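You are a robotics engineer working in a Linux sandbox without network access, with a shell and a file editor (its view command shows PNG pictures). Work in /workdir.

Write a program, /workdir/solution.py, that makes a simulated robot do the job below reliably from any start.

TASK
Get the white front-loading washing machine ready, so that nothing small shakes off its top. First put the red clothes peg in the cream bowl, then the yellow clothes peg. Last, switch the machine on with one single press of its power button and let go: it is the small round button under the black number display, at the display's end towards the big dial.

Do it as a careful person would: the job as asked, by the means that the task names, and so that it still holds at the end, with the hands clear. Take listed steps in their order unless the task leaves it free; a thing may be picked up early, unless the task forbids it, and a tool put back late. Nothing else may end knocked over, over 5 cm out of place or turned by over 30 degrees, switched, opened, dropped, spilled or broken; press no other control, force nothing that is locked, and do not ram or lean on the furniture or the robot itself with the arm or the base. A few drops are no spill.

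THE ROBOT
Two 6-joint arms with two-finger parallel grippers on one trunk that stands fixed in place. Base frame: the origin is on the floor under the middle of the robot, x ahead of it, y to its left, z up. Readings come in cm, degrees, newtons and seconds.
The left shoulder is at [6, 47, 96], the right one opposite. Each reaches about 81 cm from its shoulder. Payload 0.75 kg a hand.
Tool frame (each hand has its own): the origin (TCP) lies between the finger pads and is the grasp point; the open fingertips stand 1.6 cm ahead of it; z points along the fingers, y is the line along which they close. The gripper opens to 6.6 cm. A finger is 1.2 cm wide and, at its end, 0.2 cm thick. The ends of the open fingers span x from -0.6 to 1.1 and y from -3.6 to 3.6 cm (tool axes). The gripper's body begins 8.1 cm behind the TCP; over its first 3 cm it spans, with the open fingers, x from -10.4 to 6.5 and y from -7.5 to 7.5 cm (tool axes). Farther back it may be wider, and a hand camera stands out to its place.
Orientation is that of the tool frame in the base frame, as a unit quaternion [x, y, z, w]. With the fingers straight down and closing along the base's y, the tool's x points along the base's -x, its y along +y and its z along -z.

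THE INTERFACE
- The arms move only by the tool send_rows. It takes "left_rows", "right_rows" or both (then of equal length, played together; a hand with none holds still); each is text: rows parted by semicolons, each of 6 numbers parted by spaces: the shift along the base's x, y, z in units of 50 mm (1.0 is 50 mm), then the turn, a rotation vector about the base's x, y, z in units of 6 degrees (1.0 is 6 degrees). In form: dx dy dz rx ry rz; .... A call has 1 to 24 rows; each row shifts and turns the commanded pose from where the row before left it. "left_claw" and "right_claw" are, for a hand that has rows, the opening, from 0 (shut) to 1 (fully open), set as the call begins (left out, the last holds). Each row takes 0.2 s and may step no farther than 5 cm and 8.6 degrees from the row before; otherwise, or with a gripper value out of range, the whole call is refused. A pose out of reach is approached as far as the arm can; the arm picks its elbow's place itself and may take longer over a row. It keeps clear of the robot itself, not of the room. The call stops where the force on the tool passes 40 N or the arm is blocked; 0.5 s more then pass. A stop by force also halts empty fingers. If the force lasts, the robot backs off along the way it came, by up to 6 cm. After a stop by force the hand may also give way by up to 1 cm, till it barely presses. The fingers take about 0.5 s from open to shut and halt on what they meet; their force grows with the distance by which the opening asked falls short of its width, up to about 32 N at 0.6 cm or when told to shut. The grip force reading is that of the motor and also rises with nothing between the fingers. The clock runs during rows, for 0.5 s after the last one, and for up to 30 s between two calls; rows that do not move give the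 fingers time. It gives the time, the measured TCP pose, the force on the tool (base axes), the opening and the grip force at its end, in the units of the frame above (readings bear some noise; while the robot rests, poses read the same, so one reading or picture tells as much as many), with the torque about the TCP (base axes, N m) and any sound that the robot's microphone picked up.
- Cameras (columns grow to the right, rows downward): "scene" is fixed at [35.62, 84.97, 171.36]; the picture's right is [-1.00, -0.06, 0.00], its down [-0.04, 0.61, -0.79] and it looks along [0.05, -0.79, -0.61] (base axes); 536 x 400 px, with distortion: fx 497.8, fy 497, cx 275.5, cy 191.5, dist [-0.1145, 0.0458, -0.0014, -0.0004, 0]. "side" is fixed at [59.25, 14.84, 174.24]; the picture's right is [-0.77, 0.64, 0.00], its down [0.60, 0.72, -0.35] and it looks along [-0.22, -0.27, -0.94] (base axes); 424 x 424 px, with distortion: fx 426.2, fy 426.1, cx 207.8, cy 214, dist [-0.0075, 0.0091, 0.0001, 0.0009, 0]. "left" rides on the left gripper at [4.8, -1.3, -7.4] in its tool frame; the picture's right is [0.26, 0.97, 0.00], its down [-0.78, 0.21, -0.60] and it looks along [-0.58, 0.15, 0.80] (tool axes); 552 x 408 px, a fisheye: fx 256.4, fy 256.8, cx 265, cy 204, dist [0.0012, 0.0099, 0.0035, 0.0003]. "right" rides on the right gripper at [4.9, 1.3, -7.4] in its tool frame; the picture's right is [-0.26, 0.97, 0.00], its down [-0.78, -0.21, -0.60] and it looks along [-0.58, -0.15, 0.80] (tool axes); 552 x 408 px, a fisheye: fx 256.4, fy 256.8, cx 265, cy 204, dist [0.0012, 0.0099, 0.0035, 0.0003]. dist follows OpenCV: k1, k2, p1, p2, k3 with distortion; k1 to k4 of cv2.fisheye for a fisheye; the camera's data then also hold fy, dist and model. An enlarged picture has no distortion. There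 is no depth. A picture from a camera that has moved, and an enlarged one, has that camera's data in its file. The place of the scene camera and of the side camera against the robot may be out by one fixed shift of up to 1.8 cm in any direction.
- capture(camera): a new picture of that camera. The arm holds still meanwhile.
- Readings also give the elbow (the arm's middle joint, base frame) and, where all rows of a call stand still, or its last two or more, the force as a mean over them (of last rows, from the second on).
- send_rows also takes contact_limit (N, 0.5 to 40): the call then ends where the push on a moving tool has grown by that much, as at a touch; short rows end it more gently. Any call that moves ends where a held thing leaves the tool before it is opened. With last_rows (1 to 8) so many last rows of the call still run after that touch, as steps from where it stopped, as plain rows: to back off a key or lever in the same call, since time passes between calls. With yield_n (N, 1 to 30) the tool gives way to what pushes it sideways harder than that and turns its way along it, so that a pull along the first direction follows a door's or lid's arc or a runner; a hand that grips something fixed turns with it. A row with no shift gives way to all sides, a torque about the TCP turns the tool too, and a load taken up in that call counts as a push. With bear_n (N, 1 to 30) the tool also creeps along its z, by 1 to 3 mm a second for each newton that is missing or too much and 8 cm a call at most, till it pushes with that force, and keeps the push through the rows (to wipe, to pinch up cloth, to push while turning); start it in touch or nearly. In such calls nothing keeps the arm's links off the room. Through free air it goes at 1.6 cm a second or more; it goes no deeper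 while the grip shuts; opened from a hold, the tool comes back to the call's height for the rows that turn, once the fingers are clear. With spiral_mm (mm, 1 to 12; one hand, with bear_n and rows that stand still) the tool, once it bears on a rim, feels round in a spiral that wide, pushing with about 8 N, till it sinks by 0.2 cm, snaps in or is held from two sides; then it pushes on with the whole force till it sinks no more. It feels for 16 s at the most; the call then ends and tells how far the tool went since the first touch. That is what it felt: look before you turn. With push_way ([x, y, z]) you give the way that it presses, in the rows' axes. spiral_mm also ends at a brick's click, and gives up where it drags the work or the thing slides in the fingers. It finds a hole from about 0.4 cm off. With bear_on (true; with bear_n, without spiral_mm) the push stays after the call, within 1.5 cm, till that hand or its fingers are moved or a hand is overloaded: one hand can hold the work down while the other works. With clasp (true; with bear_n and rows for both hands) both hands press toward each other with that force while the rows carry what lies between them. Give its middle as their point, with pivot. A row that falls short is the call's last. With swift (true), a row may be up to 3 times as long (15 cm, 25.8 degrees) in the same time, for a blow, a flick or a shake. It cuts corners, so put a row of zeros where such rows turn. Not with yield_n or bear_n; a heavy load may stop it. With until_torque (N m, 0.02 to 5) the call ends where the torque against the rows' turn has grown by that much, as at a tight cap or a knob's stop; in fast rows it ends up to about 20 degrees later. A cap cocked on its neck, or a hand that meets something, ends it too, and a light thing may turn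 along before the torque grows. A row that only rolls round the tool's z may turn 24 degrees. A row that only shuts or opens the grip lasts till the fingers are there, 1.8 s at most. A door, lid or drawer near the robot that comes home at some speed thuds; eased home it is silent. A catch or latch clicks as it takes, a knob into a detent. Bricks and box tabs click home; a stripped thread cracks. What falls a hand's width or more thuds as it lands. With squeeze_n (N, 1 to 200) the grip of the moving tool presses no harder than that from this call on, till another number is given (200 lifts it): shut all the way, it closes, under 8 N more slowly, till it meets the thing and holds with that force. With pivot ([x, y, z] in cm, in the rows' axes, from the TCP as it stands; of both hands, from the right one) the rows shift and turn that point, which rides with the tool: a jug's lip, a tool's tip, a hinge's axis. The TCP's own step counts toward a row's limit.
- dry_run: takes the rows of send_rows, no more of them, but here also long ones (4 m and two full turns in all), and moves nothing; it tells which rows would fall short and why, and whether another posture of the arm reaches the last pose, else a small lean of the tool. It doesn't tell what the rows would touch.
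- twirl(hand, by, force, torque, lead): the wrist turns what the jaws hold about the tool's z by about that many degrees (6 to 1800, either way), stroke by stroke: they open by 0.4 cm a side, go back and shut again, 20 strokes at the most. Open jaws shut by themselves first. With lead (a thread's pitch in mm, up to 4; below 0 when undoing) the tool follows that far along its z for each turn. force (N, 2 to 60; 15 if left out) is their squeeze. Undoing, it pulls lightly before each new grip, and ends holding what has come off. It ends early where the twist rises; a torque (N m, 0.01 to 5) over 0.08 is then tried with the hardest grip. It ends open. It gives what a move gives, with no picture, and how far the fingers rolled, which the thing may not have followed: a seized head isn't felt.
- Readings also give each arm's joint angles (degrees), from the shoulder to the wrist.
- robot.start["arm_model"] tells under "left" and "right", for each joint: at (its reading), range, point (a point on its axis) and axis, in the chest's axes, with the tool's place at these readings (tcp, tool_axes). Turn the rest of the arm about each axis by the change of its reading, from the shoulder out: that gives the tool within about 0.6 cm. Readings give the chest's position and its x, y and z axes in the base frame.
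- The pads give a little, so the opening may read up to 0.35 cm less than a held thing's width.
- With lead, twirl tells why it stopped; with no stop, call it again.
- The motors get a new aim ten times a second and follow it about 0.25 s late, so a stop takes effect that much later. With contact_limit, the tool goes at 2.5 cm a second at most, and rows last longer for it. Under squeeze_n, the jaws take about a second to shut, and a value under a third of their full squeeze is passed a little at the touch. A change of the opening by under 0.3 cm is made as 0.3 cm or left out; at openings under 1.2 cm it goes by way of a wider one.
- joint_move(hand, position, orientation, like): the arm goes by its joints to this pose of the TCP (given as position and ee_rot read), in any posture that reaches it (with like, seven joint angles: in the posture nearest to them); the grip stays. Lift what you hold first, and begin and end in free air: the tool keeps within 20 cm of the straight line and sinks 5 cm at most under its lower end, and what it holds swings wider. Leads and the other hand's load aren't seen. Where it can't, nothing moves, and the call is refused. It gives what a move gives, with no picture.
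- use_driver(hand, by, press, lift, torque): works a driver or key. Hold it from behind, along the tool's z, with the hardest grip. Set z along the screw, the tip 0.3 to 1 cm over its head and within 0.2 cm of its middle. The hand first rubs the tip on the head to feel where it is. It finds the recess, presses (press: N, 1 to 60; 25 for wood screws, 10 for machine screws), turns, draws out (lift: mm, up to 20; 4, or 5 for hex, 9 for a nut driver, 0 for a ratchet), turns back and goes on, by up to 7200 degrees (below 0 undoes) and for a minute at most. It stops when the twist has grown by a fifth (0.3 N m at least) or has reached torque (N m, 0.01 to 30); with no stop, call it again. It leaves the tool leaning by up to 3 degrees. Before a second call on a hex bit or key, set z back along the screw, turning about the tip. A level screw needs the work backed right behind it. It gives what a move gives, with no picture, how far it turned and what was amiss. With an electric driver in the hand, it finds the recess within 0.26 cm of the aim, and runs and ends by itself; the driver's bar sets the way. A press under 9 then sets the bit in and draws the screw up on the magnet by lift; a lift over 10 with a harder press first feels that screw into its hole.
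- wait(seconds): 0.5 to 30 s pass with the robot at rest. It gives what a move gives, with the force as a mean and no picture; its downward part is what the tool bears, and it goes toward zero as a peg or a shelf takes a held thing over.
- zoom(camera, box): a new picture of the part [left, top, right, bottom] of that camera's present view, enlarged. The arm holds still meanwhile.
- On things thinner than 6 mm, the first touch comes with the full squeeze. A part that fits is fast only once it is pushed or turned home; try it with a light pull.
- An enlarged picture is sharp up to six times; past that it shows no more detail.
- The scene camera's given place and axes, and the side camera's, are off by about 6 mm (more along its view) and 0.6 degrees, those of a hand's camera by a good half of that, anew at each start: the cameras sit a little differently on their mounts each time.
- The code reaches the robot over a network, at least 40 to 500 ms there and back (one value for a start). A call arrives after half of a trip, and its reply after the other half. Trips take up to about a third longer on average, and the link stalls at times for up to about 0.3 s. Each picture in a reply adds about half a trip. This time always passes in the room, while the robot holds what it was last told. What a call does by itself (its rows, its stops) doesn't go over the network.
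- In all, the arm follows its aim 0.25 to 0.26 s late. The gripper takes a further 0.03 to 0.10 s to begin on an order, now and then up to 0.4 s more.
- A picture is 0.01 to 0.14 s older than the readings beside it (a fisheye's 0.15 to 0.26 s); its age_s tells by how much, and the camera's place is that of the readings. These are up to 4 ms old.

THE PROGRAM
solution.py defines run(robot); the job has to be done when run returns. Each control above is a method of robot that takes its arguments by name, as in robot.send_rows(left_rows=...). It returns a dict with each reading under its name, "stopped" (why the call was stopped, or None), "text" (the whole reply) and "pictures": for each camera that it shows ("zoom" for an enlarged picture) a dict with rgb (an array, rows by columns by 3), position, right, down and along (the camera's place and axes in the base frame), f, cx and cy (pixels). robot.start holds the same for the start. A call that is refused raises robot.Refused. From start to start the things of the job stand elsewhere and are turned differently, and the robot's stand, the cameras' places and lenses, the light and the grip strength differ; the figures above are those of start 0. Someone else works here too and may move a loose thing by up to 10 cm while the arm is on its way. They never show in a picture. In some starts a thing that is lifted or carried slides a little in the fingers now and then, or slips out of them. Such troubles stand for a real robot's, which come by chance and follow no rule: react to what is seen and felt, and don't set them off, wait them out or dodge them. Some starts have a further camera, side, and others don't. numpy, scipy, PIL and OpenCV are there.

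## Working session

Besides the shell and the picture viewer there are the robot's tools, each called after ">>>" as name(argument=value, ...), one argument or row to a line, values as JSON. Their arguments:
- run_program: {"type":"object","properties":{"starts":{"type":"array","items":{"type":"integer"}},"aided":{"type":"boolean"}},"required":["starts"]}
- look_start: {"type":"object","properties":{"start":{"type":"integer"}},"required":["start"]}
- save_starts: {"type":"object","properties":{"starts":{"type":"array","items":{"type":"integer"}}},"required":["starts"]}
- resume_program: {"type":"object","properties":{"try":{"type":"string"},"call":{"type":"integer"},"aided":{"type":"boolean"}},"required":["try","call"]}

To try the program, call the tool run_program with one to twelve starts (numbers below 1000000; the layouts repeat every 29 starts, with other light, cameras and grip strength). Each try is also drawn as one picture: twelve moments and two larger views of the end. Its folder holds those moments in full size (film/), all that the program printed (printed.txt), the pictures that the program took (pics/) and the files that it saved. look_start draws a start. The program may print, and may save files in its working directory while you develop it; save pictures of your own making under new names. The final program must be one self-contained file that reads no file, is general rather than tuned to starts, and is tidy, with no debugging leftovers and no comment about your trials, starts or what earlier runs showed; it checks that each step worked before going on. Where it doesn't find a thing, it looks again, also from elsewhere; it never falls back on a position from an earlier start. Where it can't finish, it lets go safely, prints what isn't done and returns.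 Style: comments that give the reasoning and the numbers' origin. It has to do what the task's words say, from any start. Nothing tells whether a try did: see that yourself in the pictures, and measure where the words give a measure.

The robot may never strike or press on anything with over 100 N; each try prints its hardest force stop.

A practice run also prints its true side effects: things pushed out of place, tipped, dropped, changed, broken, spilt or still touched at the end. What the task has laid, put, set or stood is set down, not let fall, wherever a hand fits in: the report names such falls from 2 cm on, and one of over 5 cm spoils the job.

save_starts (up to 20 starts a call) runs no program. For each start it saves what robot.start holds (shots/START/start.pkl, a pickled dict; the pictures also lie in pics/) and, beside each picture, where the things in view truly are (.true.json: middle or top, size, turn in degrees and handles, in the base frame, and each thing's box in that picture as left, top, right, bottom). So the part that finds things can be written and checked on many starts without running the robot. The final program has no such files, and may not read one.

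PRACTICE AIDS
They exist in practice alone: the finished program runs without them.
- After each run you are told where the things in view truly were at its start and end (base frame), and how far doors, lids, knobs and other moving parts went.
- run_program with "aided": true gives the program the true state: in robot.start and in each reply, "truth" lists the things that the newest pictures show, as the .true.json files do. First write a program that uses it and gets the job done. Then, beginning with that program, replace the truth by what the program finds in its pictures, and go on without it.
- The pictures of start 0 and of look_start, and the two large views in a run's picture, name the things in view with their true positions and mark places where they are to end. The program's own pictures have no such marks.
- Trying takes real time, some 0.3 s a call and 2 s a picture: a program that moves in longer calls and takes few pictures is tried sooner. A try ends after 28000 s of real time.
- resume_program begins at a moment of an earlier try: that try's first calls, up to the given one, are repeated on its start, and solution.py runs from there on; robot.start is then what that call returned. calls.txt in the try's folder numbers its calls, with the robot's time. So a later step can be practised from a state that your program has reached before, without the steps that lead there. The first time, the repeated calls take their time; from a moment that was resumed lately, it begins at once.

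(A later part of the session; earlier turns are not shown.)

```bash
cd /workdir; cat dev/src/30_arm.py dev/src/40_sight.py
```

```text
# ---------------------------------------------------------------- the arm

def camera_shift(view, tool, gap):
    """How far the hand camera sits from its given place (tool axes), by its view of the fingers."""
    corners = TIP_OUTLINE + [0, gap / 2, 0]
    edges = np.vstack([sides_of(corners[::-1]), sides_of(corners * [1, -1, 1])])
    return -align_dark(view, tool.place(edges)) @ tool.axes


class Arm:
    """One arm with its hand camera. Its poses are true ones, as far as it is calibrated."""

    def __init__(self, robot, side):
        self.robot, self.side, self.shoulder = robot, side, SHOULDERS[side]
        self.offsets = np.zeros(6)  # true joint angles less those read
        self.sightings, self.touches = [], []  # what the offsets are fitted to
        self.held = NOTHING  # points of what the fingers hold, in the tool frame
        self.clicks = 0
        self._read(robot.start)
        self.command = self.reading
        self.mount = camera_shift(View(robot.start["pictures"][side]), self.reading, self.gap)

    def _read(self, reply):
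        axes = Rotation.from_quat(reply[f"{self.side}_ee_rot"]).as_matrix()
        self.reading = Pose(np.array(reply[f"{self.side}_position"], float), axes)
        self.gap = reply[f"{self.side}_finger_gap"]
        self.clicks += "click" in str(reply.get("heard"))
        self.reply = reply

    def wrist(self, pose):
        return pose.position - HAND * pose.axes[..., 2]

    def joints(self, pose):
        """Axis and a point on it for each joint, with the tool at the pose and the elbow up."""
        wrist = self.wrist(pose)
        along, across = unit(wrist - self.shoulder), unit(np.cross(UP, wrist - self.shoulder))
        span = min(np.linalg.norm(wrist - self.shoulder), UPPER_ARM + FOREARM - 0.05)
        ahead = (span ** 2 + UPPER_ARM ** 2 - FOREARM ** 2) / (2 * span)
        elbow = (self.shoulder + ahead * along
                 + np.sqrt(UPPER_ARM ** 2 - ahead ** 2) * np.cross(along, across))
        forearm, fingers = unit(wrist - elbow), pose.axes[:, 2]
        return [(UP, self.shoulder), (across, self.shoulder), (across, elbow),
                (forearm, wrist), (unit(np.cross(forearm, fingers)), wrist), (fingers, wrist)]

    def correction(self, joints, offsets):
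        """The rigid move from where the hand is read to where it is."""
        move = Pose(np.zeros(3), np.eye(3))
        for (axis, point), angle in zip(joints, offsets):
            matrix = turn(axis * angle)
            move = move.carry(Pose(point - matrix @ point, matrix))
        return move

    def true_pose(self, reading):
        return self.correction(self.joints(reading), self.offsets).carry(reading)

    @property
    def pose(self):
        return self.true_pose(self.reading)

    def command_for(self, pose):
        """The reading at which the hand truly has this pose."""
        command = pose
        for _ in range(3):
            result = self.true_pose(command)
            command = Pose(command.position + pose.position - result.position,
                           turn(turn_between(result.axes, pose.axes)) @ command.axes)
        return command

    def stretch(self, pose):
        return np.linalg.norm(self.wrist(pose) - self.shoulder)

    def within_reach(self, pose, reach=EASY_REACH):
        """The pose, drawn back level towards the shoulder if the wrist is beyond this reach."""
        span = self.wrist(pose) - self.shoulder
        excess = np.linalg.norm(flat(span)) - np.sqrt(reach ** 2 - span[2] ** 2)
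        return pose.shifted(-max(excess, 0) * unit(flat(span)))

    def path(self, start, end, shares):
        """Poses between two, swinging round the shoulder as the arm's first joint does."""
        def unswung(pose):
            azimuth = heading_of(pose.position - self.shoulder)
            back = turn([0, 0, -azimuth])
            return azimuth, back @ (pose.position - self.shoulder), back @ pose.axes

        (azimuth, position, axes), (last_azimuth, last_position, last_axes) = unswung(start), unswung(end)
        twist = turn_between(axes, last_axes)
        return [Pose(self.shoulder, turn([0, 0, azimuth + share * (last_azimuth - azimuth)])).carry(
                Pose(position + share * (last_position - position), turn(share * twist) @ axes))
                for share in shares]

    def _send(self, poses, gap=None, **options):
        """Play commanded poses as rows."""
        if gap is not None:
            options[f"{self.side}_claw"] = gap / FULL_GAP
        for first in range(0, len(poses), 24):
            rows = []
            for pose in poses[first:first + 24]:
                row = np.r_[(pose.position - self.command.position) / 5,
                            turn_between(self.command.axes, pose.axes) / 6]
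                rows.append(" ".join(f"{value:.5f}" for value in row))
                self.command = pose
            self._read(self.robot.send_rows(**{f"{self.side}_rows": ";".join(rows)}, **options))
            if self.reply["stopped"]:
                self.command = self.reading  # a stop drops the old command
                raise Trouble(f"the {self.side} arm was stopped ({self.reply['stopped']})")

    def _glide(self, commands, step, gap=None):
        """Start and stop gently at each command, at most `step` cm and twice as many degrees a row."""
        poses = [self.command]
        for command in commands:
            command = self.within_reach(command, UPPER_ARM + FOREARM - 0.15)
            probe = self.path(poses[-1], command, np.linspace(0, 1, 9))
            length = 8 * max(max(np.linalg.norm(b.position - a.position),
                                 np.linalg.norm(turn_between(a.axes, b.axes)) / 2)
                             for a, b in zip(probe, probe[1:]))
            count = 1 + int(np.pi / 2 * length / step)
            shares = (1 - np.cos(np.pi * np.arange(1, count + 1) / count)) / 2
            # A last row stands still, since the arm and its pictures are a quarter of a second late.
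            poses += self.path(poses[-1], command, np.r_[shares, 1])
        self._send(poses[1:], gap)

    def move(self, *poses, step=3.0, gap=None):
        """Go through the poses. Friction leaves the hand short of each, and by up to SAG below."""
        self._glide([self.command_for(pose) for pose in poses], step, gap)

    def advance(self, shift, step=1.0):
        """Shift the command. Tells how far the fingertips followed, along the shift."""
        before = self.pose.place(TIP)
        self._glide([self.command.shifted(shift)], step)
        return (self.pose.place(TIP) - before) @ unit(shift)

    def approach(self, pose, run_up, within=0.15, gap=None):
        """Come exactly to the pose, at the end of a straight run-up.

        Where friction leaves a joint depends on the way it came, so small corrections go
        astray. But the same run-up gives the same miss, which the next one can allow for,
        and further steps in its direction are followed truly."""
        command = self.command_for(pose)
        for _ in range(4):
            self._glide([command.shifted(-run_up), command], 1.5, gap)
            miss = pose.place(TIP) - self.pose.place(TIP)
            if np.linalg.norm(miss) < within:
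                break
            command = command.shifted(miss)
        if np.linalg.norm(miss) > 0.8:
            raise Trouble(f"the {self.side} arm does not get to its aim")

    def set_gap(self, gap, **options):
        self._send([self.command] * 5, gap, **options)

    def look(self):
        return self._view(self.robot.capture(camera=self.side)["pictures"][self.side])

    def zoom(self, view, spot, radius):
        """An enlarged picture of so many cm round a spot of the present view."""
        size = np.array(view.rgb.shape[1::-1])
        half = view.focal[0] * np.arctan2(radius, np.linalg.norm(spot - view.camera.position))
        middle = np.clip(view.project(spot), 0, size)
        box = np.r_[np.maximum(middle - half, 0), np.minimum(middle + half, size)].astype(int)
        return self._view(self.robot.zoom(camera=self.side, box=box.tolist())["pictures"]["zoom"])

    def _view(self, picture):
        view = View(picture)
        view.joints = self.joints(self.reading)
        view.read_camera = view.camera.shifted(self.reading.axes @ self.mount)
        view.camera = self.camera_of(view, self.offsets)
        for part in (finger_points(self.gap, -1), finger_points(self.gap, 1), self.held):
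            points = self.pose.place(part)
            ahead = points[view.camera.local(points)[:, 2] > 1.5]
            if len(ahead):
                hull = cv2.convexHull(view.project(ahead).astype(np.int32))
                cv2.fillConvexPoly(view.clear, hull, 0)
        return view

    def camera_of(self, view, offsets):
        return self.correction(view.joints, offsets).carry(view.read_camera)

    def note_sighting(self, name, view, seen, marks):
        """Keep the rays to points of a thing. `marks` has their true heights and distances."""
        self.sightings.append((name, view, unit(view.camera.local(seen)), marks))

    def note_touch(self, point):
        """Keep that this point of the tool is now on the machine's top."""
        self.touches.append((self.joints(self.reading), self.reading.place(point)))

    def _misfits(self, offsets):
        misfits, known = [], {}
        for name, view, rays, marks in self.sightings:
            camera = self.camera_of(view, offsets)
            rays = rays @ camera.axes.T
            steepness = np.maximum(-rays[:, 2], 0.1)
            ranges = (camera.position[2] - marks[:, 2]) / steepness
            points = camera.position + rays * ranges[:, None]
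            # 0.2 cm of backlash and a pixel or two, which count for more in a slanting view.
            doubt = np.mean((0.2 + 0.005 * ranges) / steepness)
            misfits.append((pdist(points) - pdist(marks)) / (0.5 * doubt))
            middle, heading = points.mean(axis=0), heading_of(points[0] - points[-1])
            earlier = known.setdefault(name, [])
            for old_middle, old_heading, old_doubt in earlier:
                shift = np.r_[(middle - old_middle)[:2], wrap(heading - old_heading, 180) / 8]
                misfits.append(shift / np.hypot(doubt, old_doubt) / len(earlier) ** 0.25)
            earlier.append((middle, heading, doubt))
        for joints, point in self.touches:
            misfits.append([(self.correction(joints, offsets).place(point)[2] - TOP) / 0.15])
        return np.concatenate(misfits + [0.3 * offsets / JOINT_DOUBT] * 11)

    def calibrate(self, *views):
        """Fit the joints' offsets so that each thing has its size and stays in its place from
        view to view. A thing that someone has moved gives outliers, which the loss ignores.
        The priors are split up, so that the loss leaves them whole."""
        for scale in (3.0, 1.0):
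            self.offsets = least_squares(self._misfits, self.offsets, loss="cauchy", f_scale=scale,
                                         ftol=1e-4, max_nfev=20).x
        for view in views:
            view.camera = self.camera_of(view, self.offsets)


# ---------------------------------------------------------------- finding things

def patches(view, mask, least_area):
    """The convex outlines, in pixels, of those patches of a mask that are seen whole."""
    hidden = cv2.erode(view.clear, np.ones((9, 9)), borderValue=0) == 0
    count, labels, stats, _ = cv2.connectedComponentsWithStats(mask.astype(np.uint8) & view.clear)
    cut = set(labels[hidden])
    for label in range(1, count):
        if stats[label, cv2.CC_STAT_AREA] >= least_area and label not in cut:
            yield cv2.convexHull(cv2.findNonZero((labels == label).astype(np.uint8)))[:, 0].astype(float)


def fit_shape(view, outline, corners, guess, eaten):
    """The pose near the guess in which a convex shape has this outline, and the misfit in cm.
    Outlines are compared by how far they reach in sixteen directions. The guess's height and
    uprightness count only a little, since the camera's own may be wrong. `eaten` is how
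    many pixels blur and glare take off the outline."""
    rays = view.rays(outline)
    frame = np.linalg.svd(rays, full_matrices=False)[2]  # line of sight, length, breadth
    frame *= np.sign(frame[0] @ rays[0])

    def flatten(vectors):
        local = vectors @ frame.T
        return local[:, 1:] / local[:, :1]

    def posed(change):
        return Pose(guess.position + change[:3], turn(change[3:]) @ guess.axes)

    def misfits(change):
        points = posed(change).place(corners) - view.camera.position
        beyond = (flatten(points) @ directions).max(axis=0) - reaches
        return np.r_[beyond * distance, change[2:5] * [0.04, 0.03, 0.03]]

    circle = level(np.arange(0, 360, 22.5))[:, :2]
    directions = unit(circle / (np.ptp(flatten(rays), axis=0) + 1e-6)).T
    reaches = (flatten(rays) @ directions).max(axis=0) + eaten / view.focal[0]
    distance = np.linalg.norm(guess.position - view.camera.position)
    fit = least_squares(misfits, np.zeros(6), method="lm", x_scale=[1, 1, 1, 8, 8, 8], ftol=1e-3)
    return posed(fit.x), np.sqrt(np.mean(fit.fun ** 2))


def long_way(points):
    """Heading of the direction in which points on a level spread most."""
    return heading_of(np.linalg.svd(points - points.mean(axis=0), full_matrices=False)[2][0])


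def colourfulness(view, colour):
    """For each pixel, how strongly it has the colour, whatever its brightness."""
    red, green, blue = np.moveaxis(cv2.GaussianBlur(view.rgb.astype(np.float32), (0, 0), 0.6), 2, 0)
    lead = {"red": red - np.maximum(green, blue) - np.maximum(green - blue, 0),
            "yellow": (np.minimum(red, green) - blue) * (green > 0.55 * red) * (red > 0.9 * green),
            "green": green - np.maximum(red, blue)}[colour]
    return lead / (np.maximum(np.maximum(red, green), blue) + 35)


def on_machine(points):
    """Whether points lie in the part of the room where the machine's top can be."""
    away = flat(points - SHOULDERS["right"])
    radius, azimuth = np.linalg.norm(away, axis=-1), np.degrees(np.arctan2(away[..., 1], away[..., 0]))
    return (radius > 25) & (radius < 92) & (azimuth > 0) & (azimuth < 65)


def find_peg(view, colour):
    """The pose of the peg of this colour, if it is seen whole on the machine's top.
    Lamps tint the cream bowl and glare bleaches the pegs, so several thresholds are tried
    and the patch that has a peg's shape best is taken."""
    strength, best, least = colourfulness(view, colour), None, 0.22
    for threshold in (0.25, 0.33, 0.41):
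        mask = cv2.morphologyEx(np.uint8(strength > threshold), cv2.MORPH_CLOSE, np.ones((5, 5)))
        for outline in patches(view, mask, 40):
            points = view.on_level(outline, PEG_LEVEL)
            centre = (points.max(axis=0) + points.min(axis=0)) / 2
            if not (on_machine(centre) and 4.5 < pdist(points).max() < 14):
                continue
            for about in (0, 180):
                guess = Pose(centre, turn([0, 0, long_way(points) + about]))
                peg, misfit = fit_shape(view, outline, PEG, guess, eaten=1.5)
                if misfit < least and view.rays(outline)[:, 2].max() < -0.2:
                    best, least = peg, misfit
    return best


def bowl_scores(view, centres, width):
    """How well a bowl at each place explains the picture: 1 if all along its outline
    it is creamier (more green than blue) than what lies `width` cm outside."""
    circle = level(np.arange(0, 360, 10))
    body = np.vstack([radius * circle + height * UP for radius, height in BOWL_PROFILE])
    pixels = view.project(centres[:, None] + body)
    outward = unit(circle[:, :2] / np.ptp(pixels, axis=1, keepdims=True))
    farthest = np.argmax(pixels @ outward.transpose(0, 2, 1), axis=1)
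    outline = np.take_along_axis(pixels, farthest[..., None], axis=1)
    widths = width * view.focal[0] / np.linalg.norm(centres - view.camera.position, axis=1)
    step = outward * np.clip(widths, 1.5, 25)[:, None, None]
    red, green, blue = np.moveaxis(view.rgb.astype(np.float32), 2, 0)
    cream = np.maximum(np.minimum(red, green) - blue, 0) / np.percentile(green, 90)
    cream = cv2.GaussianBlur(cream, (0, 0), np.clip(np.median(widths) / 3, 0.8, 4))
    gain = view.sample(cream, outline - step) - view.sample(cream, outline + step)
    return np.nansum(np.tanh(gain / 0.07), axis=1) / len(circle)


def find_bowl(view, near, span):
    """The middle of the bowl's foot within `span` of a place, and its score."""
    centre = flat(near) + TOP * UP
    for span, step, width in ((span, 1.2, 1.0), (1.6, 0.4, 0.5), (0.45, 0.15, 0.25)):
        centres = centre + grid([span, span, 0], step)
        scores = bowl_scores(view, centres, width) * on_machine(centres)
        centre = centres[np.argmax(scores)]
    return centre, scores.max()


def find_carton(view):
    """Points of the top that the green powder carton stands on or hides, a centimetre apart."""
    mask = cv2.morphologyEx(np.uint8(colourfulness(view, "green") > 0.12) & view.clear,
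                            cv2.MORPH_OPEN, np.ones((3, 3)))
    points = view.on_level(np.argwhere(mask)[:, ::-1], TOP)
    return np.unique(np.round(points[on_machine(points)]), axis=0)


def find_display(view):
    """The panel's frame, by the black display, or None."""
    grey = view.grey()
    surround = cv2.morphologyEx(grey, cv2.MORPH_CLOSE, np.ones((61, 61)))
    middle, best, least = DISPLAY.mean(axis=0), None, 0.13
    for outline in patches(view, (grey < 0.5 * surround) & (surround > 70), 400):
        points = view.on_level(outline, BUTTON_LEVEL + middle[2])
        centre = (points.max(axis=0) + points.min(axis=0)) / 2
        if not 8 < pdist(points).max() < 30 or np.linalg.norm(centre - view.camera.position) > 60:
            continue
        sight = heading_of(centre - view.camera.position)
        axes = turn([0, 0, sight + wrap(long_way(points) + 90 - sight, 180)])
        panel, misfit = fit_shape(view, outline, DISPLAY, Pose(centre - axes @ middle, axes), eaten=0.7)
        if misfit < least and abs(panel.position[2] - BUTTON_LEVEL) < 5:
            best, least = panel, misfit
    return best
```

```bash
cd /workdir; cat dev/src/50_pegs.py
```

```text
# ---------------------------------------------------------------- the machine's top

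def around_right(radius, azimuth, height, tilt, veer=0):
    """A pose by its distance and azimuth from the right shoulder."""
    place = flat(SHOULDERS["right"]) + radius * level(azimuth) + height * UP
    return Pose(place, tool_axes(azimuth + veer, tilt))


def azimuth_of(place):
    return heading_of(place - SHOULDERS["right"])


# Looks over the top, from postures unlike enough to tell the joints' offsets apart. They are
# high enough for a hand that is 3 cm off, and higher still only beside the cupboard.
SURVEY = [around_right(38, 45, 106, 15), around_right(44, 48, 101, 40, -35),
          around_right(45, 38, 103, 47, 0), around_right(44, 27, 99, 35, 25),
          around_right(47, 22, 99, 50, -5)]
FURTHER_SURVEY = [around_right(52, 28, 98, 25, -20), around_right(52, 42, 99, 35, 15),
                  around_right(60, 42, 100, 45, 0), around_right(60, 20, 99, 45, 0),
                  around_right(34, 36, 98, 20, -15)]


class Worktop:
    """What the right arm knows of the things on the machine, and how it gets about among them."""

    def __init__(self, arm):
        self.arm = arm
        self.bowl, self.in_bowl = None, []
        self.pegs = {}  # colour to pose, of those that are known to lie on the top
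        self.moves = dict.fromkeys(COLOURS, 0)  # sightings are compared only between a peg's moves
        self.views, self.carton = [], None
        self.taken_at = None  # the hand's pose at the last grasp

    def forget(self, colour):
        self.pegs.pop(colour, None)
        self.moves[colour] += 1

    def observe(self, colours=COLOURS):
        """Look, calibrate on the pegs, and bring the places up to date. Tells which were seen."""
        arm, view, seen = self.arm, self.arm.look(), {}
        for colour in colours:
            peg = None if colour in self.in_bowl else find_peg(view, colour)
            if peg is None or self.bowl is not None and apart(peg.position, self.bowl) < BOWL_PROFILE[0, 0]:
                continue
            close = arm.zoom(view, peg.position, 6.0)  # blur shortens a peg in the plain picture
            peg = find_peg(close, colour)
            if peg is not None:
                ends = close.project(peg.place(PEG_ENDS))
                middle = close.on_level(ends, PEG_LEVEL).mean(axis=0)
                if self.bowl is not None and colour in self.pegs and apart(middle, self.pegs[colour].position) > 3:
                    self.forget(colour)
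                arm.note_sighting((colour, self.moves[colour]), close, peg.place(PEG_ENDS),
                                  PEG_ENDS + PEG_LEVEL * UP)
                seen[colour] = close, ends
        self.views = self.views[-7:] + [view]
        arm.calibrate(*self.views, *(close for close, _ in seen.values()))
        for colour, (close, ends) in seen.items():
            mouth, tail = close.on_level(ends, PEG_LEVEL)
            self.pegs[colour] = Pose((mouth + tail) / 2, turn([0, 0, heading_of(mouth - tail)]))
        carton = np.vstack([find_carton(view) for view in self.views])
        self.carton = cKDTree(carton[:, :2]) if len(carton) else None
        if self.bowl is not None:
            self.follow_bowl(view)
        return seen

    def follow_bowl(self, view):
        """Tells whether this view shows that someone has moved the bowl, and notes where to."""
        bowl, score = find_bowl(view, self.bowl, 11)
        moved = score > max(0.4, find_bowl(view, self.bowl, 1.2)[1] + 0.15)
        print("   follow", (bowl - self.bowl)[:2], round(score, 2), round(find_bowl(view, self.bowl, 1.2)[1], 2), moved)  #DBG
        if moved:
            self.bowl = bowl
        return moved

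    def guess_bowl(self, views):
        """The bowl's rough place, from whichever picture shows it best, the scene camera's too."""
        scene = View(self.arm.robot.capture(camera="scene")["pictures"]["scene"])
        middle = around_right(68, 30, TOP, 0).position
        self.bowl = max((find_bowl(view, middle, 28) for view in [scene, *views]), key=lambda find: find[1])[0]

    def survey(self):
        for pose in SURVEY:
            (self.arm.move if self.bowl is None else self.travel)(pose, gap=FULL_GAP)
            self.observe()
        self.guess_bowl(self.views)
        self.sight_bowl()

    def search(self, colour):
        """Look from place after place until the peg is found."""
        for pose in SURVEY[::-1] + FURTHER_SURVEY:
            if self.way_to(pose, FULL_GAP):
                self.travel(pose, FULL_GAP)
                if colour in self.observe():
                    return
        raise Trouble(f"the {colour} peg was not found")

    def before_bowl(self, distance, tilt, veer=0, reach=EASY_REACH):
        """A pose that looks into the bowl, with the fingertips and their load 4.5 cm over its rim."""
        heading = azimuth_of(self.bowl) + veer
        pose = tip_at(self.bowl - distance * level(heading), tool_axes(heading, tilt))
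        return self.arm.within_reach(self.over_rim(pose, 4.5), reach)

    def over_rim(self, pose, height):
        lowest = pose.place(np.vstack([self.arm.held, TIP]))[:, 2].min()
        return pose.shifted((TOP + BOWL_HEIGHT + height - lowest) * UP)

    def sight_bowl(self):
        """Measure the bowl from just in front of it, and go after it if it is elsewhere."""
        gap = None if len(self.arm.held) else FULL_GAP
        for far in SURVEY[::-1]:
            self.travel(self.before_bowl(6, 42), gap)
            bowl, score = find_bowl(self.arm.look(), self.bowl, 13)
            print("bowl", self.bowl[:2], bowl[:2], round(score, 2))  #DBG
            if score < 0.35:
                self.travel(far, gap)
                self.guess_bowl([self.arm.look()])
                continue
            shift, self.bowl = apart(bowl, self.bowl), bowl
            if shift < 3:
                return
        raise Trouble("the bowl was not found")

    def shows_in_bowl(self, colour):
        """Look into the bowl for a patch of the colour that stands out from the bowl's own."""
        floor = grid([5, 5, 0], 0.2)
        floor = floor[np.linalg.norm(floor, axis=1) < 5] + 1.2 * UP
        for look in ((3.5, 42), (1, 36, 15, FULL_REACH)):
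            self.travel(self.before_bowl(*look), FULL_GAP)
            view = self.arm.look()
            if self.follow_bowl(view):
                self.sight_bowl()
                view = self.arm.look()
            strength = view.sample(colourfulness(view, colour), view.project(self.bowl + floor))
            strength = strength[np.isfinite(strength)]
            area = 0.2 ** 2 * np.sum(strength > max(np.median(strength) + 0.18, 0.3)) if len(strength) else 0
            print("in bowl", colour, round(area, 1), np.percentile(strength, [10, 50, 80, 90, 97, 99]))  #DBG
            if area > 2:  # a peg shows about 8 square cm
                return True
        return False

    def floor(self, points, margin, but):
        """How low each point may go for the bowl, the carton and the pegs (but one)."""
        radius = np.linalg.norm(flat(points - self.bowl), axis=-1)
        height = np.interp(radius + margin, *BOWL_INSIDE.T) + 0.8 * margin
        height[radius > BOWL_RADIUS + margin] = -np.inf
        if self.carton is not None:
            height[self.carton.query(points[:, :2], distance_upper_bound=2.0)[0] < 2.0] = CARTON_HEIGHT + 2
        for colour, peg in self.pegs.items():
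            if colour != but:
                near = np.all(np.abs(peg.local(points)[:, :2]) < [4.0, 1.3], axis=-1)
                height[near] = np.maximum(height[near], 1.4)
        return TOP + height

    def headroom(self, pose, gap, margin=0.8, but=None):
        """How far the hand, with what it holds, could sink from the pose. The margin round
        the bowl is for the errors of sight and motion."""
        body = pose.place(HAND_BODY)
        rest = pose.place(np.vstack([finger_points(gap, -1), finger_points(gap, 1), self.arm.held]))
        return min(np.min(body[:, 2] - np.maximum(self.floor(body, margin, but), TOP + 0.8)),
                   np.min(rest[:, 2] - self.floor(rest, margin, but)))

    def cupboard_room(self, pose):
        """By how much the hand and the forearm (3.5 cm in radius) pass the cupboard."""
        def distance(points):
            before = CUPBOARD_ASIDE - (points - self.arm.shoulder) @ level(CUPBOARD_HEADING - 90)
            return np.hypot(np.maximum(before, 0), np.maximum(CUPBOARD_LEVEL - points[:, 2], 0)).min()

        (_, elbow), (_, wrist) = self.arm.joints(pose)[2:4]
        return min(distance(pose.place(HAND_BODY)), distance(np.linspace(elbow, wrist, 16)) - 3.5)

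    def way_to(self, pose, gap):
        """The stops of the lowest way to the pose that is free even if the arm sags, or None.
        It is direct, or it rises, draws back, goes across and comes down."""
        arm, ways = self.arm, [[self.arm.pose, pose]]
        for back, lift in product((0, 8, 16), (0, 2.5, 5, -2.5)):
            height = max(arm.pose.position[2], pose.position[2]) + lift
            over = [end.shifted((height - end.position[2]) * UP - back * level(azimuth_of(end.position)))
                    for end in ways[0]]
            over = [arm.within_reach(stop, max(EASY_REACH, arm.stretch(end))) for stop, end in zip(over, ways[0])]
            ways.append([arm.pose, *over, pose])

        def room(stops):
            least = np.inf
            for start, end in zip(stops, stops[1:]):
                # Straight up from where the hand is, it needs no room to sag.
                rising = start is stops[0] and apart(start.position, end.position) < 1.5 and (
                    end.position[2] > start.position[2])
                for step in arm.path(start, end, np.linspace(0.1, 1, 10)):
                    below = np.inf if rising else self.headroom(step, max(gap or 0, arm.gap)) - SAG + 0.6
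                    least = min(least, below, self.cupboard_room(step) - 1.0)
            return least

        rooms = []
        for stops in ways:
            rooms.append(room(stops))
            if rooms[-1] >= 0:
                break
        # Where no way is roomy, one that uses up part of the margins will do.
        return ways[np.argmax(rooms)][1:] if max(rooms) > -0.9 else None

    def travel(self, pose, gap=None):
        stops = self.way_to(pose, gap)
        if stops is None:
            raise Trouble("there is no free way for the right hand")
        self.arm.move(*stops, gap=gap)


# ---------------------------------------------------------------- the pegs

class Grasp(NamedTuple):
    """A way to take a peg, apart from where that lies."""
    along: float  # from the peg's middle towards its mouth
    twist: float  # the hand's heading less the peg's
    tilt: float
    lean: float
    gap: float

    def pose(self, peg):
        """With the fingertips on the top."""
        axes = tool_axes(heading_of(peg.axes[:, 0]) + self.twist, self.tilt, self.lean)
        pose = tip_at(peg.position + self.along * peg.axes[:, 0], axes, PINCH)
        return pose.shifted((TOP - pose.place(lowest_tip(axes, self.gap))[2]) * UP)


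def lowest_tip(axes, gap):
    corners = np.array([(x, side * gap / 2, TIP[2]) for x in (-0.1, 0.89) for side in (-1, 1)])
    return corners[np.argmin(corners @ axes[2])]


LOW_HOVER, HIGH_HOVER = 4.0, 8.0


def hover(pose, height):
    """Above a grasp, and so far back that the whole peg is in the picture, clear of the fingers."""
    fingers = pose.axes[:, 2]
    return pose.shifted(height * (UP + 0.75 * flat(fingers) / fingers[2]))


def fall_from(grasp, tilt):
    """About how far the peg is over the bowl's floor when the hand is as low in the bowl as it
    gets with this tilt. The fingers' undersides meet the rim 1 cm sooner for each 5.5 degrees
    over 34, but a peg that was taken with less tilt then hangs down with its near end."""
    ahead = grasp.along * np.sign(np.cos(np.radians(grasp.twist)))
    hang = np.max(np.sin(np.radians(tilt - grasp.tilt)) * (ahead + PEG_ENDS[:, 0]))
    return (tilt - 34) / 5.5 - hang


def choose_grasp(top, colour):
    """The plainest grasp that is in reach, is clear, and lets the peg be set down in the bowl.
    Best is square across the spring; squeezing the tail opens the peg. A far peg that lies
    crosswise has to be taken askew: the fingers straighten it as they shut."""
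    arm, peg, options = top.arm, top.pegs[colour], []
    beyond = (apart(top.bowl, arm.shoulder) - EASY_REACH) / (HAND + TIP[2])
    bowl_tilt = np.degrees(np.arcsin(np.clip(beyond, 0.5, 1)))
    for (along, dislike), about, skew, tilt, lean, tight in product(
            ((0.5, 0), (1.6, 6), (2.6, 16), (-1.0, 50), (-2.4, 70)), (0, 180), range(-50, 51, 5),
            range(0, 51, 5), (0, -6, 6, -12, 12), (0, 0.8)):
        veer = wrap(heading_of(peg.axes[:, 0]) + about + skew - azimuth_of(peg.position))
        if abs(veer) < 100:
            grasp = Grasp(along, about + skew, tilt, lean, 3.8 + 0.03 * abs(skew) - tight)
            cost = (dislike + abs(skew) + 2.5 * abs(lean) + 10 * tight + 0.15 * abs(tilt - 30)
                    + 0.1 * abs(veer) + 14 * max(fall_from(grasp, bowl_tilt) - 0.8, 0))
            options.append((cost, grasp))
    best, least = None, np.inf
    for cost, grasp in sorted(options):
        if cost >= least:
            break
        pose = grasp.pose(peg)
        stretch, high = arm.stretch(pose.shifted(LOW_HOVER * UP)), hover(pose, HIGH_HOVER)
        cost += 8 * max(stretch - EASY_REACH, 0)
        if (cost < least and stretch < FULL_REACH + 0.3
                and top.headroom(pose, grasp.gap, but=colour) >= 0
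                and top.headroom(hover(pose, LOW_HOVER), grasp.gap, but=colour) >= 0.5
                and top.headroom(high, FULL_GAP) >= SAG and top.cupboard_room(high) >= 1.0):
            best, least = grasp, cost
    if best is None:
        raise Trouble(f"the {colour} peg can't be reached")
    return best


def hover_over(top, colour):
    """Come down over the peg by looks, so that it is followed if someone moves it."""
    arm, close = top.arm, False
    for _ in range(7):
        if not close:
            grasp = choose_grasp(top, colour)
            top.travel(arm.within_reach(hover(grasp.pose(top.pegs[colour]), HIGH_HOVER)), FULL_GAP)
        else:
            arm.approach(hover(grasp.pose(top.pegs[colour]), LOW_HOVER), -3 * UP, 0.6, grasp.gap)
        expected, bowl = top.pegs[colour], top.bowl
        print("grasp", colour, expected.position[:2], round(heading_of(expected.axes[:, 0])), tuple(grasp))  #DBG
        if colour not in top.observe([colour]):
            raise Trouble(f"the {colour} peg is no longer where it was")
        peg = top.pegs[colour]
        turned = wrap(heading_of(peg.axes[:, 0]) - heading_of(expected.axes[:, 0]))
        still = apart(peg.position, expected.position) < 1.2 and abs(turned) < 10 and top.bowl is bowl
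        if close and still:
            return grasp
        close = still
    raise Trouble(f"the {colour} peg does not stay in place")


def feel_for_top(arm, tip):
    """Go down in steps, which in free air are followed to within 0.05 cm, until they fall short."""
    lost = 0
    while arm.pose.place(tip)[2] > TOP - 1.0:
        lost = max(0, lost + 0.25 - arm.advance(-0.3 * UP))
        print("   down", round(lost, 2), arm.pose.place(tip), arm.reply["right_force"])  #DBG
        if lost > 0.22:
            arm.note_touch(tip)
            arm.advance(lost * UP)
            return


def take(top, colour):
    arm = top.arm
    grasp = hover_over(top, colour)
    peg = top.pegs[colour]
    pose = grasp.pose(peg)
    tip = lowest_tip(pose.axes, grasp.gap)
    arm.approach(pose.shifted(1.3 * UP), -3 * UP, 0.2)
    top.forget(colour)
    feel_for_top(arm, tip)
    arm.set_gap(0)
    print("   shut", arm.gap, arm.reply["right_gripper_force"], arm.pose.place(tip) - pose.place(tip))  #DBG
    if not EMPTY_GAP < arm.gap < 2.1:
        arm.set_gap(grasp.gap)
        raise Trouble(f"the fingers missed the {colour} peg")
    # The shut fingers have turned the peg square to them.
    way = unit(np.cross(arm.pose.axes[:, 1], UP))
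    way *= np.sign(way @ peg.axes[:, 0])
    middle = flat(arm.pose.place(PINCH)) - grasp.along * way + (arm.pose.place(tip)[2] + 0.5) * UP
    arm.held = arm.pose.local(Pose(middle, turn([0, 0, heading_of(way)])).place(PEG))
    arm.calibrate()
    top.taken_at = arm.pose
    arm.move(arm.pose.shifted((LOW_HOVER + SAG) * UP), step=1.5)
    check_hold(arm, colour)


def check_hold(arm, colour):
    print("   hold", arm.gap)  #DBG
    if arm.gap < EMPTY_GAP:
        arm.held = NOTHING
        raise Trouble(f"the {colour} peg slipped out")


RELEASE_GAP = 2.4  # lets the peg's tail through


def choose_release(top):
    """The pose in reach that has the peg lowest in the bowl. The farther the bowl, the more
    the hand has to tilt, and the sooner the fingers' undersides come near the rim."""
    arm, best, least = top.arm, None, np.inf
    middle = arm.held.mean(axis=0)
    floor = TOP + BOWL_INSIDE[0, 1] + 1.0 * len(top.in_bowl)  # a peg in there lies 1 cm high
    for tilt, veer, beyond in product(np.arange(20, 67, 2), (0, -20, 20), np.arange(-2.4, 2.1, 0.4)):
        heading = azimuth_of(top.bowl) + veer
        pose = tip_at(top.bowl + beyond * level(heading) + 10 * UP, tool_axes(heading, tilt), middle)
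        height = pose.place(arm.held)[:, 2].min() - floor
        sink = min(top.headroom(pose, RELEASE_GAP, margin=0.4), height)
        pose = pose.shifted(-sink * UP)
        cost = (max(height - sink, 0.5) - 0.3 * sink + 0.1 * abs(beyond) + 0.01 * abs(veer)
                + 0.35 * max(arm.stretch(pose) - EASY_REACH, 0))
        if (cost < least and arm.stretch(pose) < FULL_REACH
                and top.cupboard_room(top.over_rim(pose, 2.5)) >= 1.0):
            best, least = pose, cost
    if best is None:
        raise Trouble("the bowl is out of reach")
    return best


def set_down(top, colour):
    arm = top.arm
    top.sight_bowl()
    check_hold(arm, colour)
    pose = choose_release(top)
    print("release", pose.place(arm.held.mean(axis=0)) - top.bowl, "low", round(pose.place(arm.held)[:, 2].min() - TOP, 1), "tilt", round(np.degrees(np.arccos(-pose.axes[2, 2]))), round(arm.stretch(pose), 1))  #DBG
    reach = max(arm.stretch(pose), EASY_REACH)
    above = arm.within_reach(top.over_rim(pose, 2.5), reach)
    top.travel(above)
    if top.follow_bowl(arm.look()):
        raise Trouble("the bowl has been moved")
    # This run-up goes round the shoulder, and so does not stretch the arm further.
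    span = arm.wrist(pose) - arm.shoulder
    down = unit(np.cross(np.cross(UP, span), span))
    arm.approach(pose.shifted(-2 * down), 3 * down, 0.2)
    arm.advance(((pose.position - arm.pose.position) @ down) * down)
    print("   at", arm.pose.place(TIP) - pose.place(TIP))  #DBG
    check_hold(arm, colour)
    arm.set_gap(RELEASE_GAP)
    arm.held = NOTHING
    arm.move(arm.within_reach(top.over_rim(pose, 2.5 + SAG), reach), step=1.5)


def back_off(top):
    """Rise out of whatever went wrong, until the fingertips are over the bowl's rim."""
    arm = top.arm
    if arm.gap < EMPTY_GAP:
        arm.held = NOTHING
    clear = top.over_rim(arm.pose, SAG)
    if clear.position[2] > arm.pose.position[2]:
        arm.move(arm.within_reach(clear, FULL_REACH), step=1.5)


def put_away(top, colour, attempt):
    """Get the peg into the bowl. Later attempts begin by finding out where it has got to."""
    arm = top.arm
    if attempt:
        top.forget(colour)
        back_off(top)
        if not len(arm.held) and top.shows_in_bowl(colour):
            return
    if not len(arm.held):
        if colour not in top.pegs:
            top.search(colour)
        take(top, colour)
    set_down(top, colour)
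    if not top.shows_in_bowl(colour):
        raise Trouble(f"the {colour} peg does not show in the bowl")


def put_back(top):
    """Lay a peg that is still held down where it was taken."""
    top.travel(top.taken_at.shifted(HIGH_HOVER * UP))
    top.arm.approach(top.taken_at.shifted(0.4 * UP), -3 * UP, 0.3)
    top.arm.set_gap(top.arm.gap + 1.5)
    top.arm.held = NOTHING
    back_off(top)
```

```bash
cd /workdir; cat dev/src/60_button.py dev/src/90_run.py; cat dev/build.sh dev/harness.py dev/dv.py dev/mv.py dev/ed.py
```

```text
# ---------------------------------------------------------------- the power button

PRESSER = np.array([-0.1, 0.0, 1.6])  # the corner of the shut fingertips that leads
# Looks at the machine's front from over the gap between it and the robot's stand.
PANEL_SEARCH = [Pose(np.array(place, float), tool_axes(heading, tilt)) for place, heading, tilt in (
    ((24, 13, 101), -40, 44), ((27, 10, 98), -50, 38), ((22, 5, 100), -30, 48), ((30, 18, 100), -55, 48))]


def facing(panel, place, veer=17, tilt=42):
    """The pose that has the presser at a place of the panel's frame. The fingers' rail runs
    along the panel, and the tilt keeps the camera off the door and the forearm off the stand."""
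    inward = panel.axes[:, 0]
    fingers = tool_axes(heading_of(inward) + veer, tilt)[:, 2]
    across = unit(np.cross(inward, fingers))
    axes = np.column_stack([np.cross(across, fingers), across, fingers])
    return tip_at(panel.place(np.array(place, float)), axes, PRESSER)


def sight_panel(arm):
    """Look, calibrate on the display, and tell the panel's frame, or None."""
    view = arm.look()
    panel = find_display(view)
    if panel is None:
        return None
    arm.note_sighting("display", view, panel.place(DISPLAY), DISPLAY + BUTTON_LEVEL * UP)
    arm.calibrate(view)
    panel = find_display(view) or panel
    print("panel", panel.position, turn_between(np.eye(3), panel.axes), arm.offsets)  #DBG
    return Pose(panel.position, turn([0, 0, heading_of(panel.axes[:, 1]) - 90]))


def find_panel(arm):
    """Find the display, and come nearer by looks that have to bear the find out."""
    for pose in PANEL_SEARCH:
        arm.move(pose, gap=FULL_GAP)
        panel, confirmed = sight_panel(arm), 0
        if panel is None:
            continue
        for look in (((-12, -3, 20), -8, 38), ((-8, 4, 15), 10, 45), ((-4, -2, 12), 17, 42)):
            arm.move(facing(panel, *look))
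            again = sight_panel(arm)
            confirmed += again is not None
            panel = again or panel
        if confirmed >= 2:
            return panel
    raise Trouble("the machine's display was not found")


def press(arm, panel):
    """Aim by the display's near end, then push in small steps until the button clicks."""
    inward = panel.axes[:, 0]
    arm.approach(facing(panel, (-2.4, 0, -0.2)), 3 * inward, 0.3)
    close = arm.zoom(arm.look(), panel.place(np.array([0, -1, 2.0])), 6)
    shift = align_dark(close, sides_of(panel.place(DISPLAY[[0, 1, 2, 3, 0]]), 30))
    print("shift", shift @ panel.axes)  #DBG
    panel = panel.shifted(shift)
    arm.set_gap(0, squeeze_n=10)
    # The fingertips are flat and slant, so their leading corner goes a little under the middle.
    arm.approach(facing(panel, (-1.8, 0, -0.2)), 3 * inward)
    lost = 0  # the soft arm pushes with about 35 N for each cm that it falls short
    while not arm.clicks and lost < 0.6 and panel.local(arm.pose.place(PRESSER))[0] < 0.8:
        lost = max(0, lost + 0.18 - arm.advance(0.2 * inward))
    print("   pressed", arm.clicks, round(lost, 2), panel.local(arm.pose.place(PRESSER)), np.array(arm.reply["left_force"]) @ panel.axes)  #DBG


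def shows_digits(arm, panel):
    """Whether the yellow digits in the middle of the display are lit."""
    middle = panel.place(DISPLAY.mean(axis=0) + grid([0, 3.0, 1.0], 0.1))
    for place in ((-6, -2, 15), (-9, -6, 18)):
        arm.move(facing(panel, place), gap=FULL_GAP)
        view = arm.zoom(arm.look(), middle.mean(axis=0), 9)
        share = np.mean(view.sample(colourfulness(view, "yellow"), view.project(middle)) > 0.35)
        print("lit", round(share, 2))  #DBG
        if share > 0.06:  # lit digits cover about a third
            return True
    return False


def switch_on(arm):
    """Press until there has been one click, and never again: a second would switch it off."""
    for _ in range(3):
        panel = find_panel(arm)
        try:
            press(arm, panel)
        except Trouble as trouble:
            print(f"The press ended early, since {trouble}.")
        arm.move(facing(panel, (-4.5, 0, 0)), step=1.5)
        lit = shows_digits(arm, panel)
        arm.move(PANEL_SEARCH[0])
        if lit:
            return
        if arm.clicks:
            raise Trouble("the power button clicked, but the display stays dark")
    raise Trouble("the power button did not click")


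# ---------------------------------------------------------------- the job

def persist(step, tries):
    """Run a step, which is told the number of the attempt, until it ends without trouble."""
    for attempt in range(tries):
        try:
            return step(attempt)
        except Trouble as trouble:
            if attempt == tries - 1:
                raise
            print(f"Trying again, since {trouble}.")


def make_ready(left, right):
    """Take the left arm out of the way, and the right one to the open side of the cupboard."""
    left.move(Pose(np.array([28.0, 30.0, 106.0]), tool_axes(-40, 20)))
    azimuth = azimuth_of(right.pose.position)
    if azimuth < 25:  # only when folded in this far does the arm swing past the cupboard's corner
        right.move(around_right(35, azimuth, 96, 45), around_right(35, 45, 96, 45))


def withdraw(top):
    """Lay down what the right hand still holds, and take it off the machine."""
    back_off(top)
    if len(top.arm.held):
        put_back(top)
    top.travel(around_right(36, 25, 97, 40), FULL_GAP)


def run(robot):
    left, right = Arm(robot, "left"), Arm(robot, "right")
    top = Worktop(right)
    not_done = [f"the {colour} peg is not in the bowl" for colour in COLOURS] + ["the machine is not on"]
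    try:
        make_ready(left, right)
        persist(lambda _: top.survey(), 2)
        try:
            for colour in COLOURS:
                persist(lambda attempt: put_away(top, colour, attempt), 8)
                top.in_bowl.append(colour)
                not_done.pop(0)
        finally:
            persist(lambda _: withdraw(top), 3)
        switch_on(left)
        print("Both pegs are in the bowl, and the machine is on.")
    except (Trouble, robot.Refused) as trouble:
        print(f"Stopped, since {trouble}. Not done: {'; '.join(not_done)}.")
#!/bin/sh
cd /workdir/dev
if [ "$1" = dev ]; then cat src/*.py harness.py > ../solution.py; else cat src/*.py | grep -v '#DBG' > ../solution.py; fi
python3 -c "import ast;ast.parse(open('/workdir/solution.py').read())" && wc -l ../solution.py

# ---- development harness (not part of the final program)
import pickle as _pk, traceback as _tb
LOG=[];MOVES=[]
class _Spy:
    def __init__(s,r): s._r=r; s.start=r.start; s.Refused=r.Refused; s.truth=r.start.get('truth'); s.n=0
    def __getattr__(s,name):
        f=getattr(s._r,name)
        def g(**k):
            s.n+=1
            r=f(**k)
            if r.get('truth'): s.truth=r['truth']
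            if name=='send_rows':
                t=r['text'];MOVES.append(dict(n=s.n,k=k,**{x:r[x] for x in r if x.startswith(('left_','right_','stopped','time','heard'))}))
                if r['stopped'] or any(w in t.lower() for w in('sound','click','thud','heard','short')): print('  CALL',s.n,str(r['stopped'])[:70],r.get('heard'))
            return r
        return g
_view0=Arm._view
def _view1(self,picture):
    v=_view0(self,picture)
    pic=dict(picture); pic['rgb']=cv2.imencode('.png',picture['rgb'])[1]
    LOG.append(dict(side=self.side,pic=pic,reading=tuple(self.reading),gap=self.gap,offsets=self.offsets.copy(),mount=self.mount,truth=self.robot.truth,n=self.robot.n,time=self.reply['time']))
    return v
Arm._view=_view1
_run0=run
def run(robot):
    np.set_printoptions(precision=2,suppress=True,linewidth=200)
    spy=_Spy(robot)
    try: _run0(spy)
    except Exception: print(_tb.format_exc())
    _pk.dump(LOG,open('views.pkl','wb'))
    _pk.dump(MOVES,open('moves.pkl','wb'))
    print('calls',spy.n,'views',len(LOG))
"""offline access to the program's parts and to logged views"""
import glob,pickle,numpy as np,cv2,types
from PIL import Image
S=types.ModuleType('S')
import sys; sys.modules['S']=S
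exec(''.join(open(f).read() for f in sorted(glob.glob('/workdir/dev/src/*.py'))),S.__dict__)
np.set_printoptions(precision=2,suppress=True,linewidth=200)
def arm(side,mount):
    a=S.Arm.__new__(S.Arm);a.side=side;a.shoulder=S.SHOULDERS[side];a.offsets=np.zeros(6);a.mount=mount;a.sightings=[];a.touches=[];a.held=S.NOTHING;a.clicks=0;return a
def log(run): return pickle.load(open(f'/workdir/runs/{run}/views.pkl','rb'))
def view(a,l,logged=False):
    p=dict(l['pic']);p['rgb']=cv2.imdecode(p['rgb'],cv2.IMREAD_UNCHANGED)
    a.reading=S.Pose(*l['reading']);a.gap=l['gap']
    if logged:a.offsets=l['offsets']
    return a._view(p)
def sheet(ims,cols,out='/tmp/a.png',w=480,h=355):
    T=[]
    for i in ims:
        if i.ndim==2:i=np.dstack([np.clip(i,0,255).astype(np.uint8)]*3)
        k=min(w/i.shape[1],h/i.shape[0]);r=cv2.resize(i,None,fx=k,fy=k,interpolation=cv2.INTER_AREA if k<1 else cv2.INTER_CUBIC)[:h,:w]
        t=np.zeros((h,w,3),np.uint8);t[:r.shape[0],:r.shape[1]]=r;T.append(t)
    while len(T)%cols:T.append(0*T[0])
    Image.fromarray(np.vstack([np.hstack(T[i:i+cols]) for i in range(0,len(T),cols)])).save(out)
def dots(im,px,col=(255,0,255),r=1):
    for q in np.reshape(px,(-1,2)):
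        if np.all(np.abs(q)<5000):cv2.circle(im,tuple(np.round(q).astype(int).tolist()),r,col,-1)
def find(L,word):
    for l in L[::-1]:
        for t in l['truth'] or []:
            if word in t['name']:return t
from dv import *
import sys
from scipy.spatial.transform import Rotation as R
def show(run,lo,hi,side='right'):
    M=pickle.load(open(f'/workdir/runs/{run}/moves.pkl','rb'));L=log(run);a=arm(side,None);cmd=None
    for m in M:
        k=m['k'].get(side+'_rows')
        if not k:continue
        rows=np.array([r.split() for r in k.split(';')],float);p=S.Pose(np.array(m[side+'_position']),R.from_quat(m[side+'_ee_rot']).as_matrix())
        if lo<=m['n']<=hi:
            print(m['n'],len(rows),'d',rows[:,:3].sum(0)*5,'at',p.position,'tilt %.0f str %.1f'%(np.degrees(np.arccos(-p.axes[2,2])),a.stretch(p)),'F',m[side+'_force'],'gap',m[side+'_finger_gap'],'STOP' if m['stopped'] else '',m.get('heard') or '')
    for l in L:
        if lo<=l['n']<=hi and l['truth']:print(' view',l['n'],[(t['name'][:11],t['centre']) for t in l['truth'] if t['name'] in('crumb bowl','clothes peg')])
if __name__=='__main__':show(sys.argv[1],int(sys.argv[2]),int(sys.argv[3]),*sys.argv[4:])
def sub(p,a,b):
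    p='/workdir/dev/src/'+p;s=open(p).read();assert s.count(a)==1,(p,a,s.count(a));open(p,'w').write(s.replace(a,b))
def between(p,a,b,new):
    p='/workdir/dev/src/'+p;s=open(p).read();i=s.index(a);j=s.index(b,i) if b else len(s);open(p,'w').write(s[:i]+new+s[j:])
```

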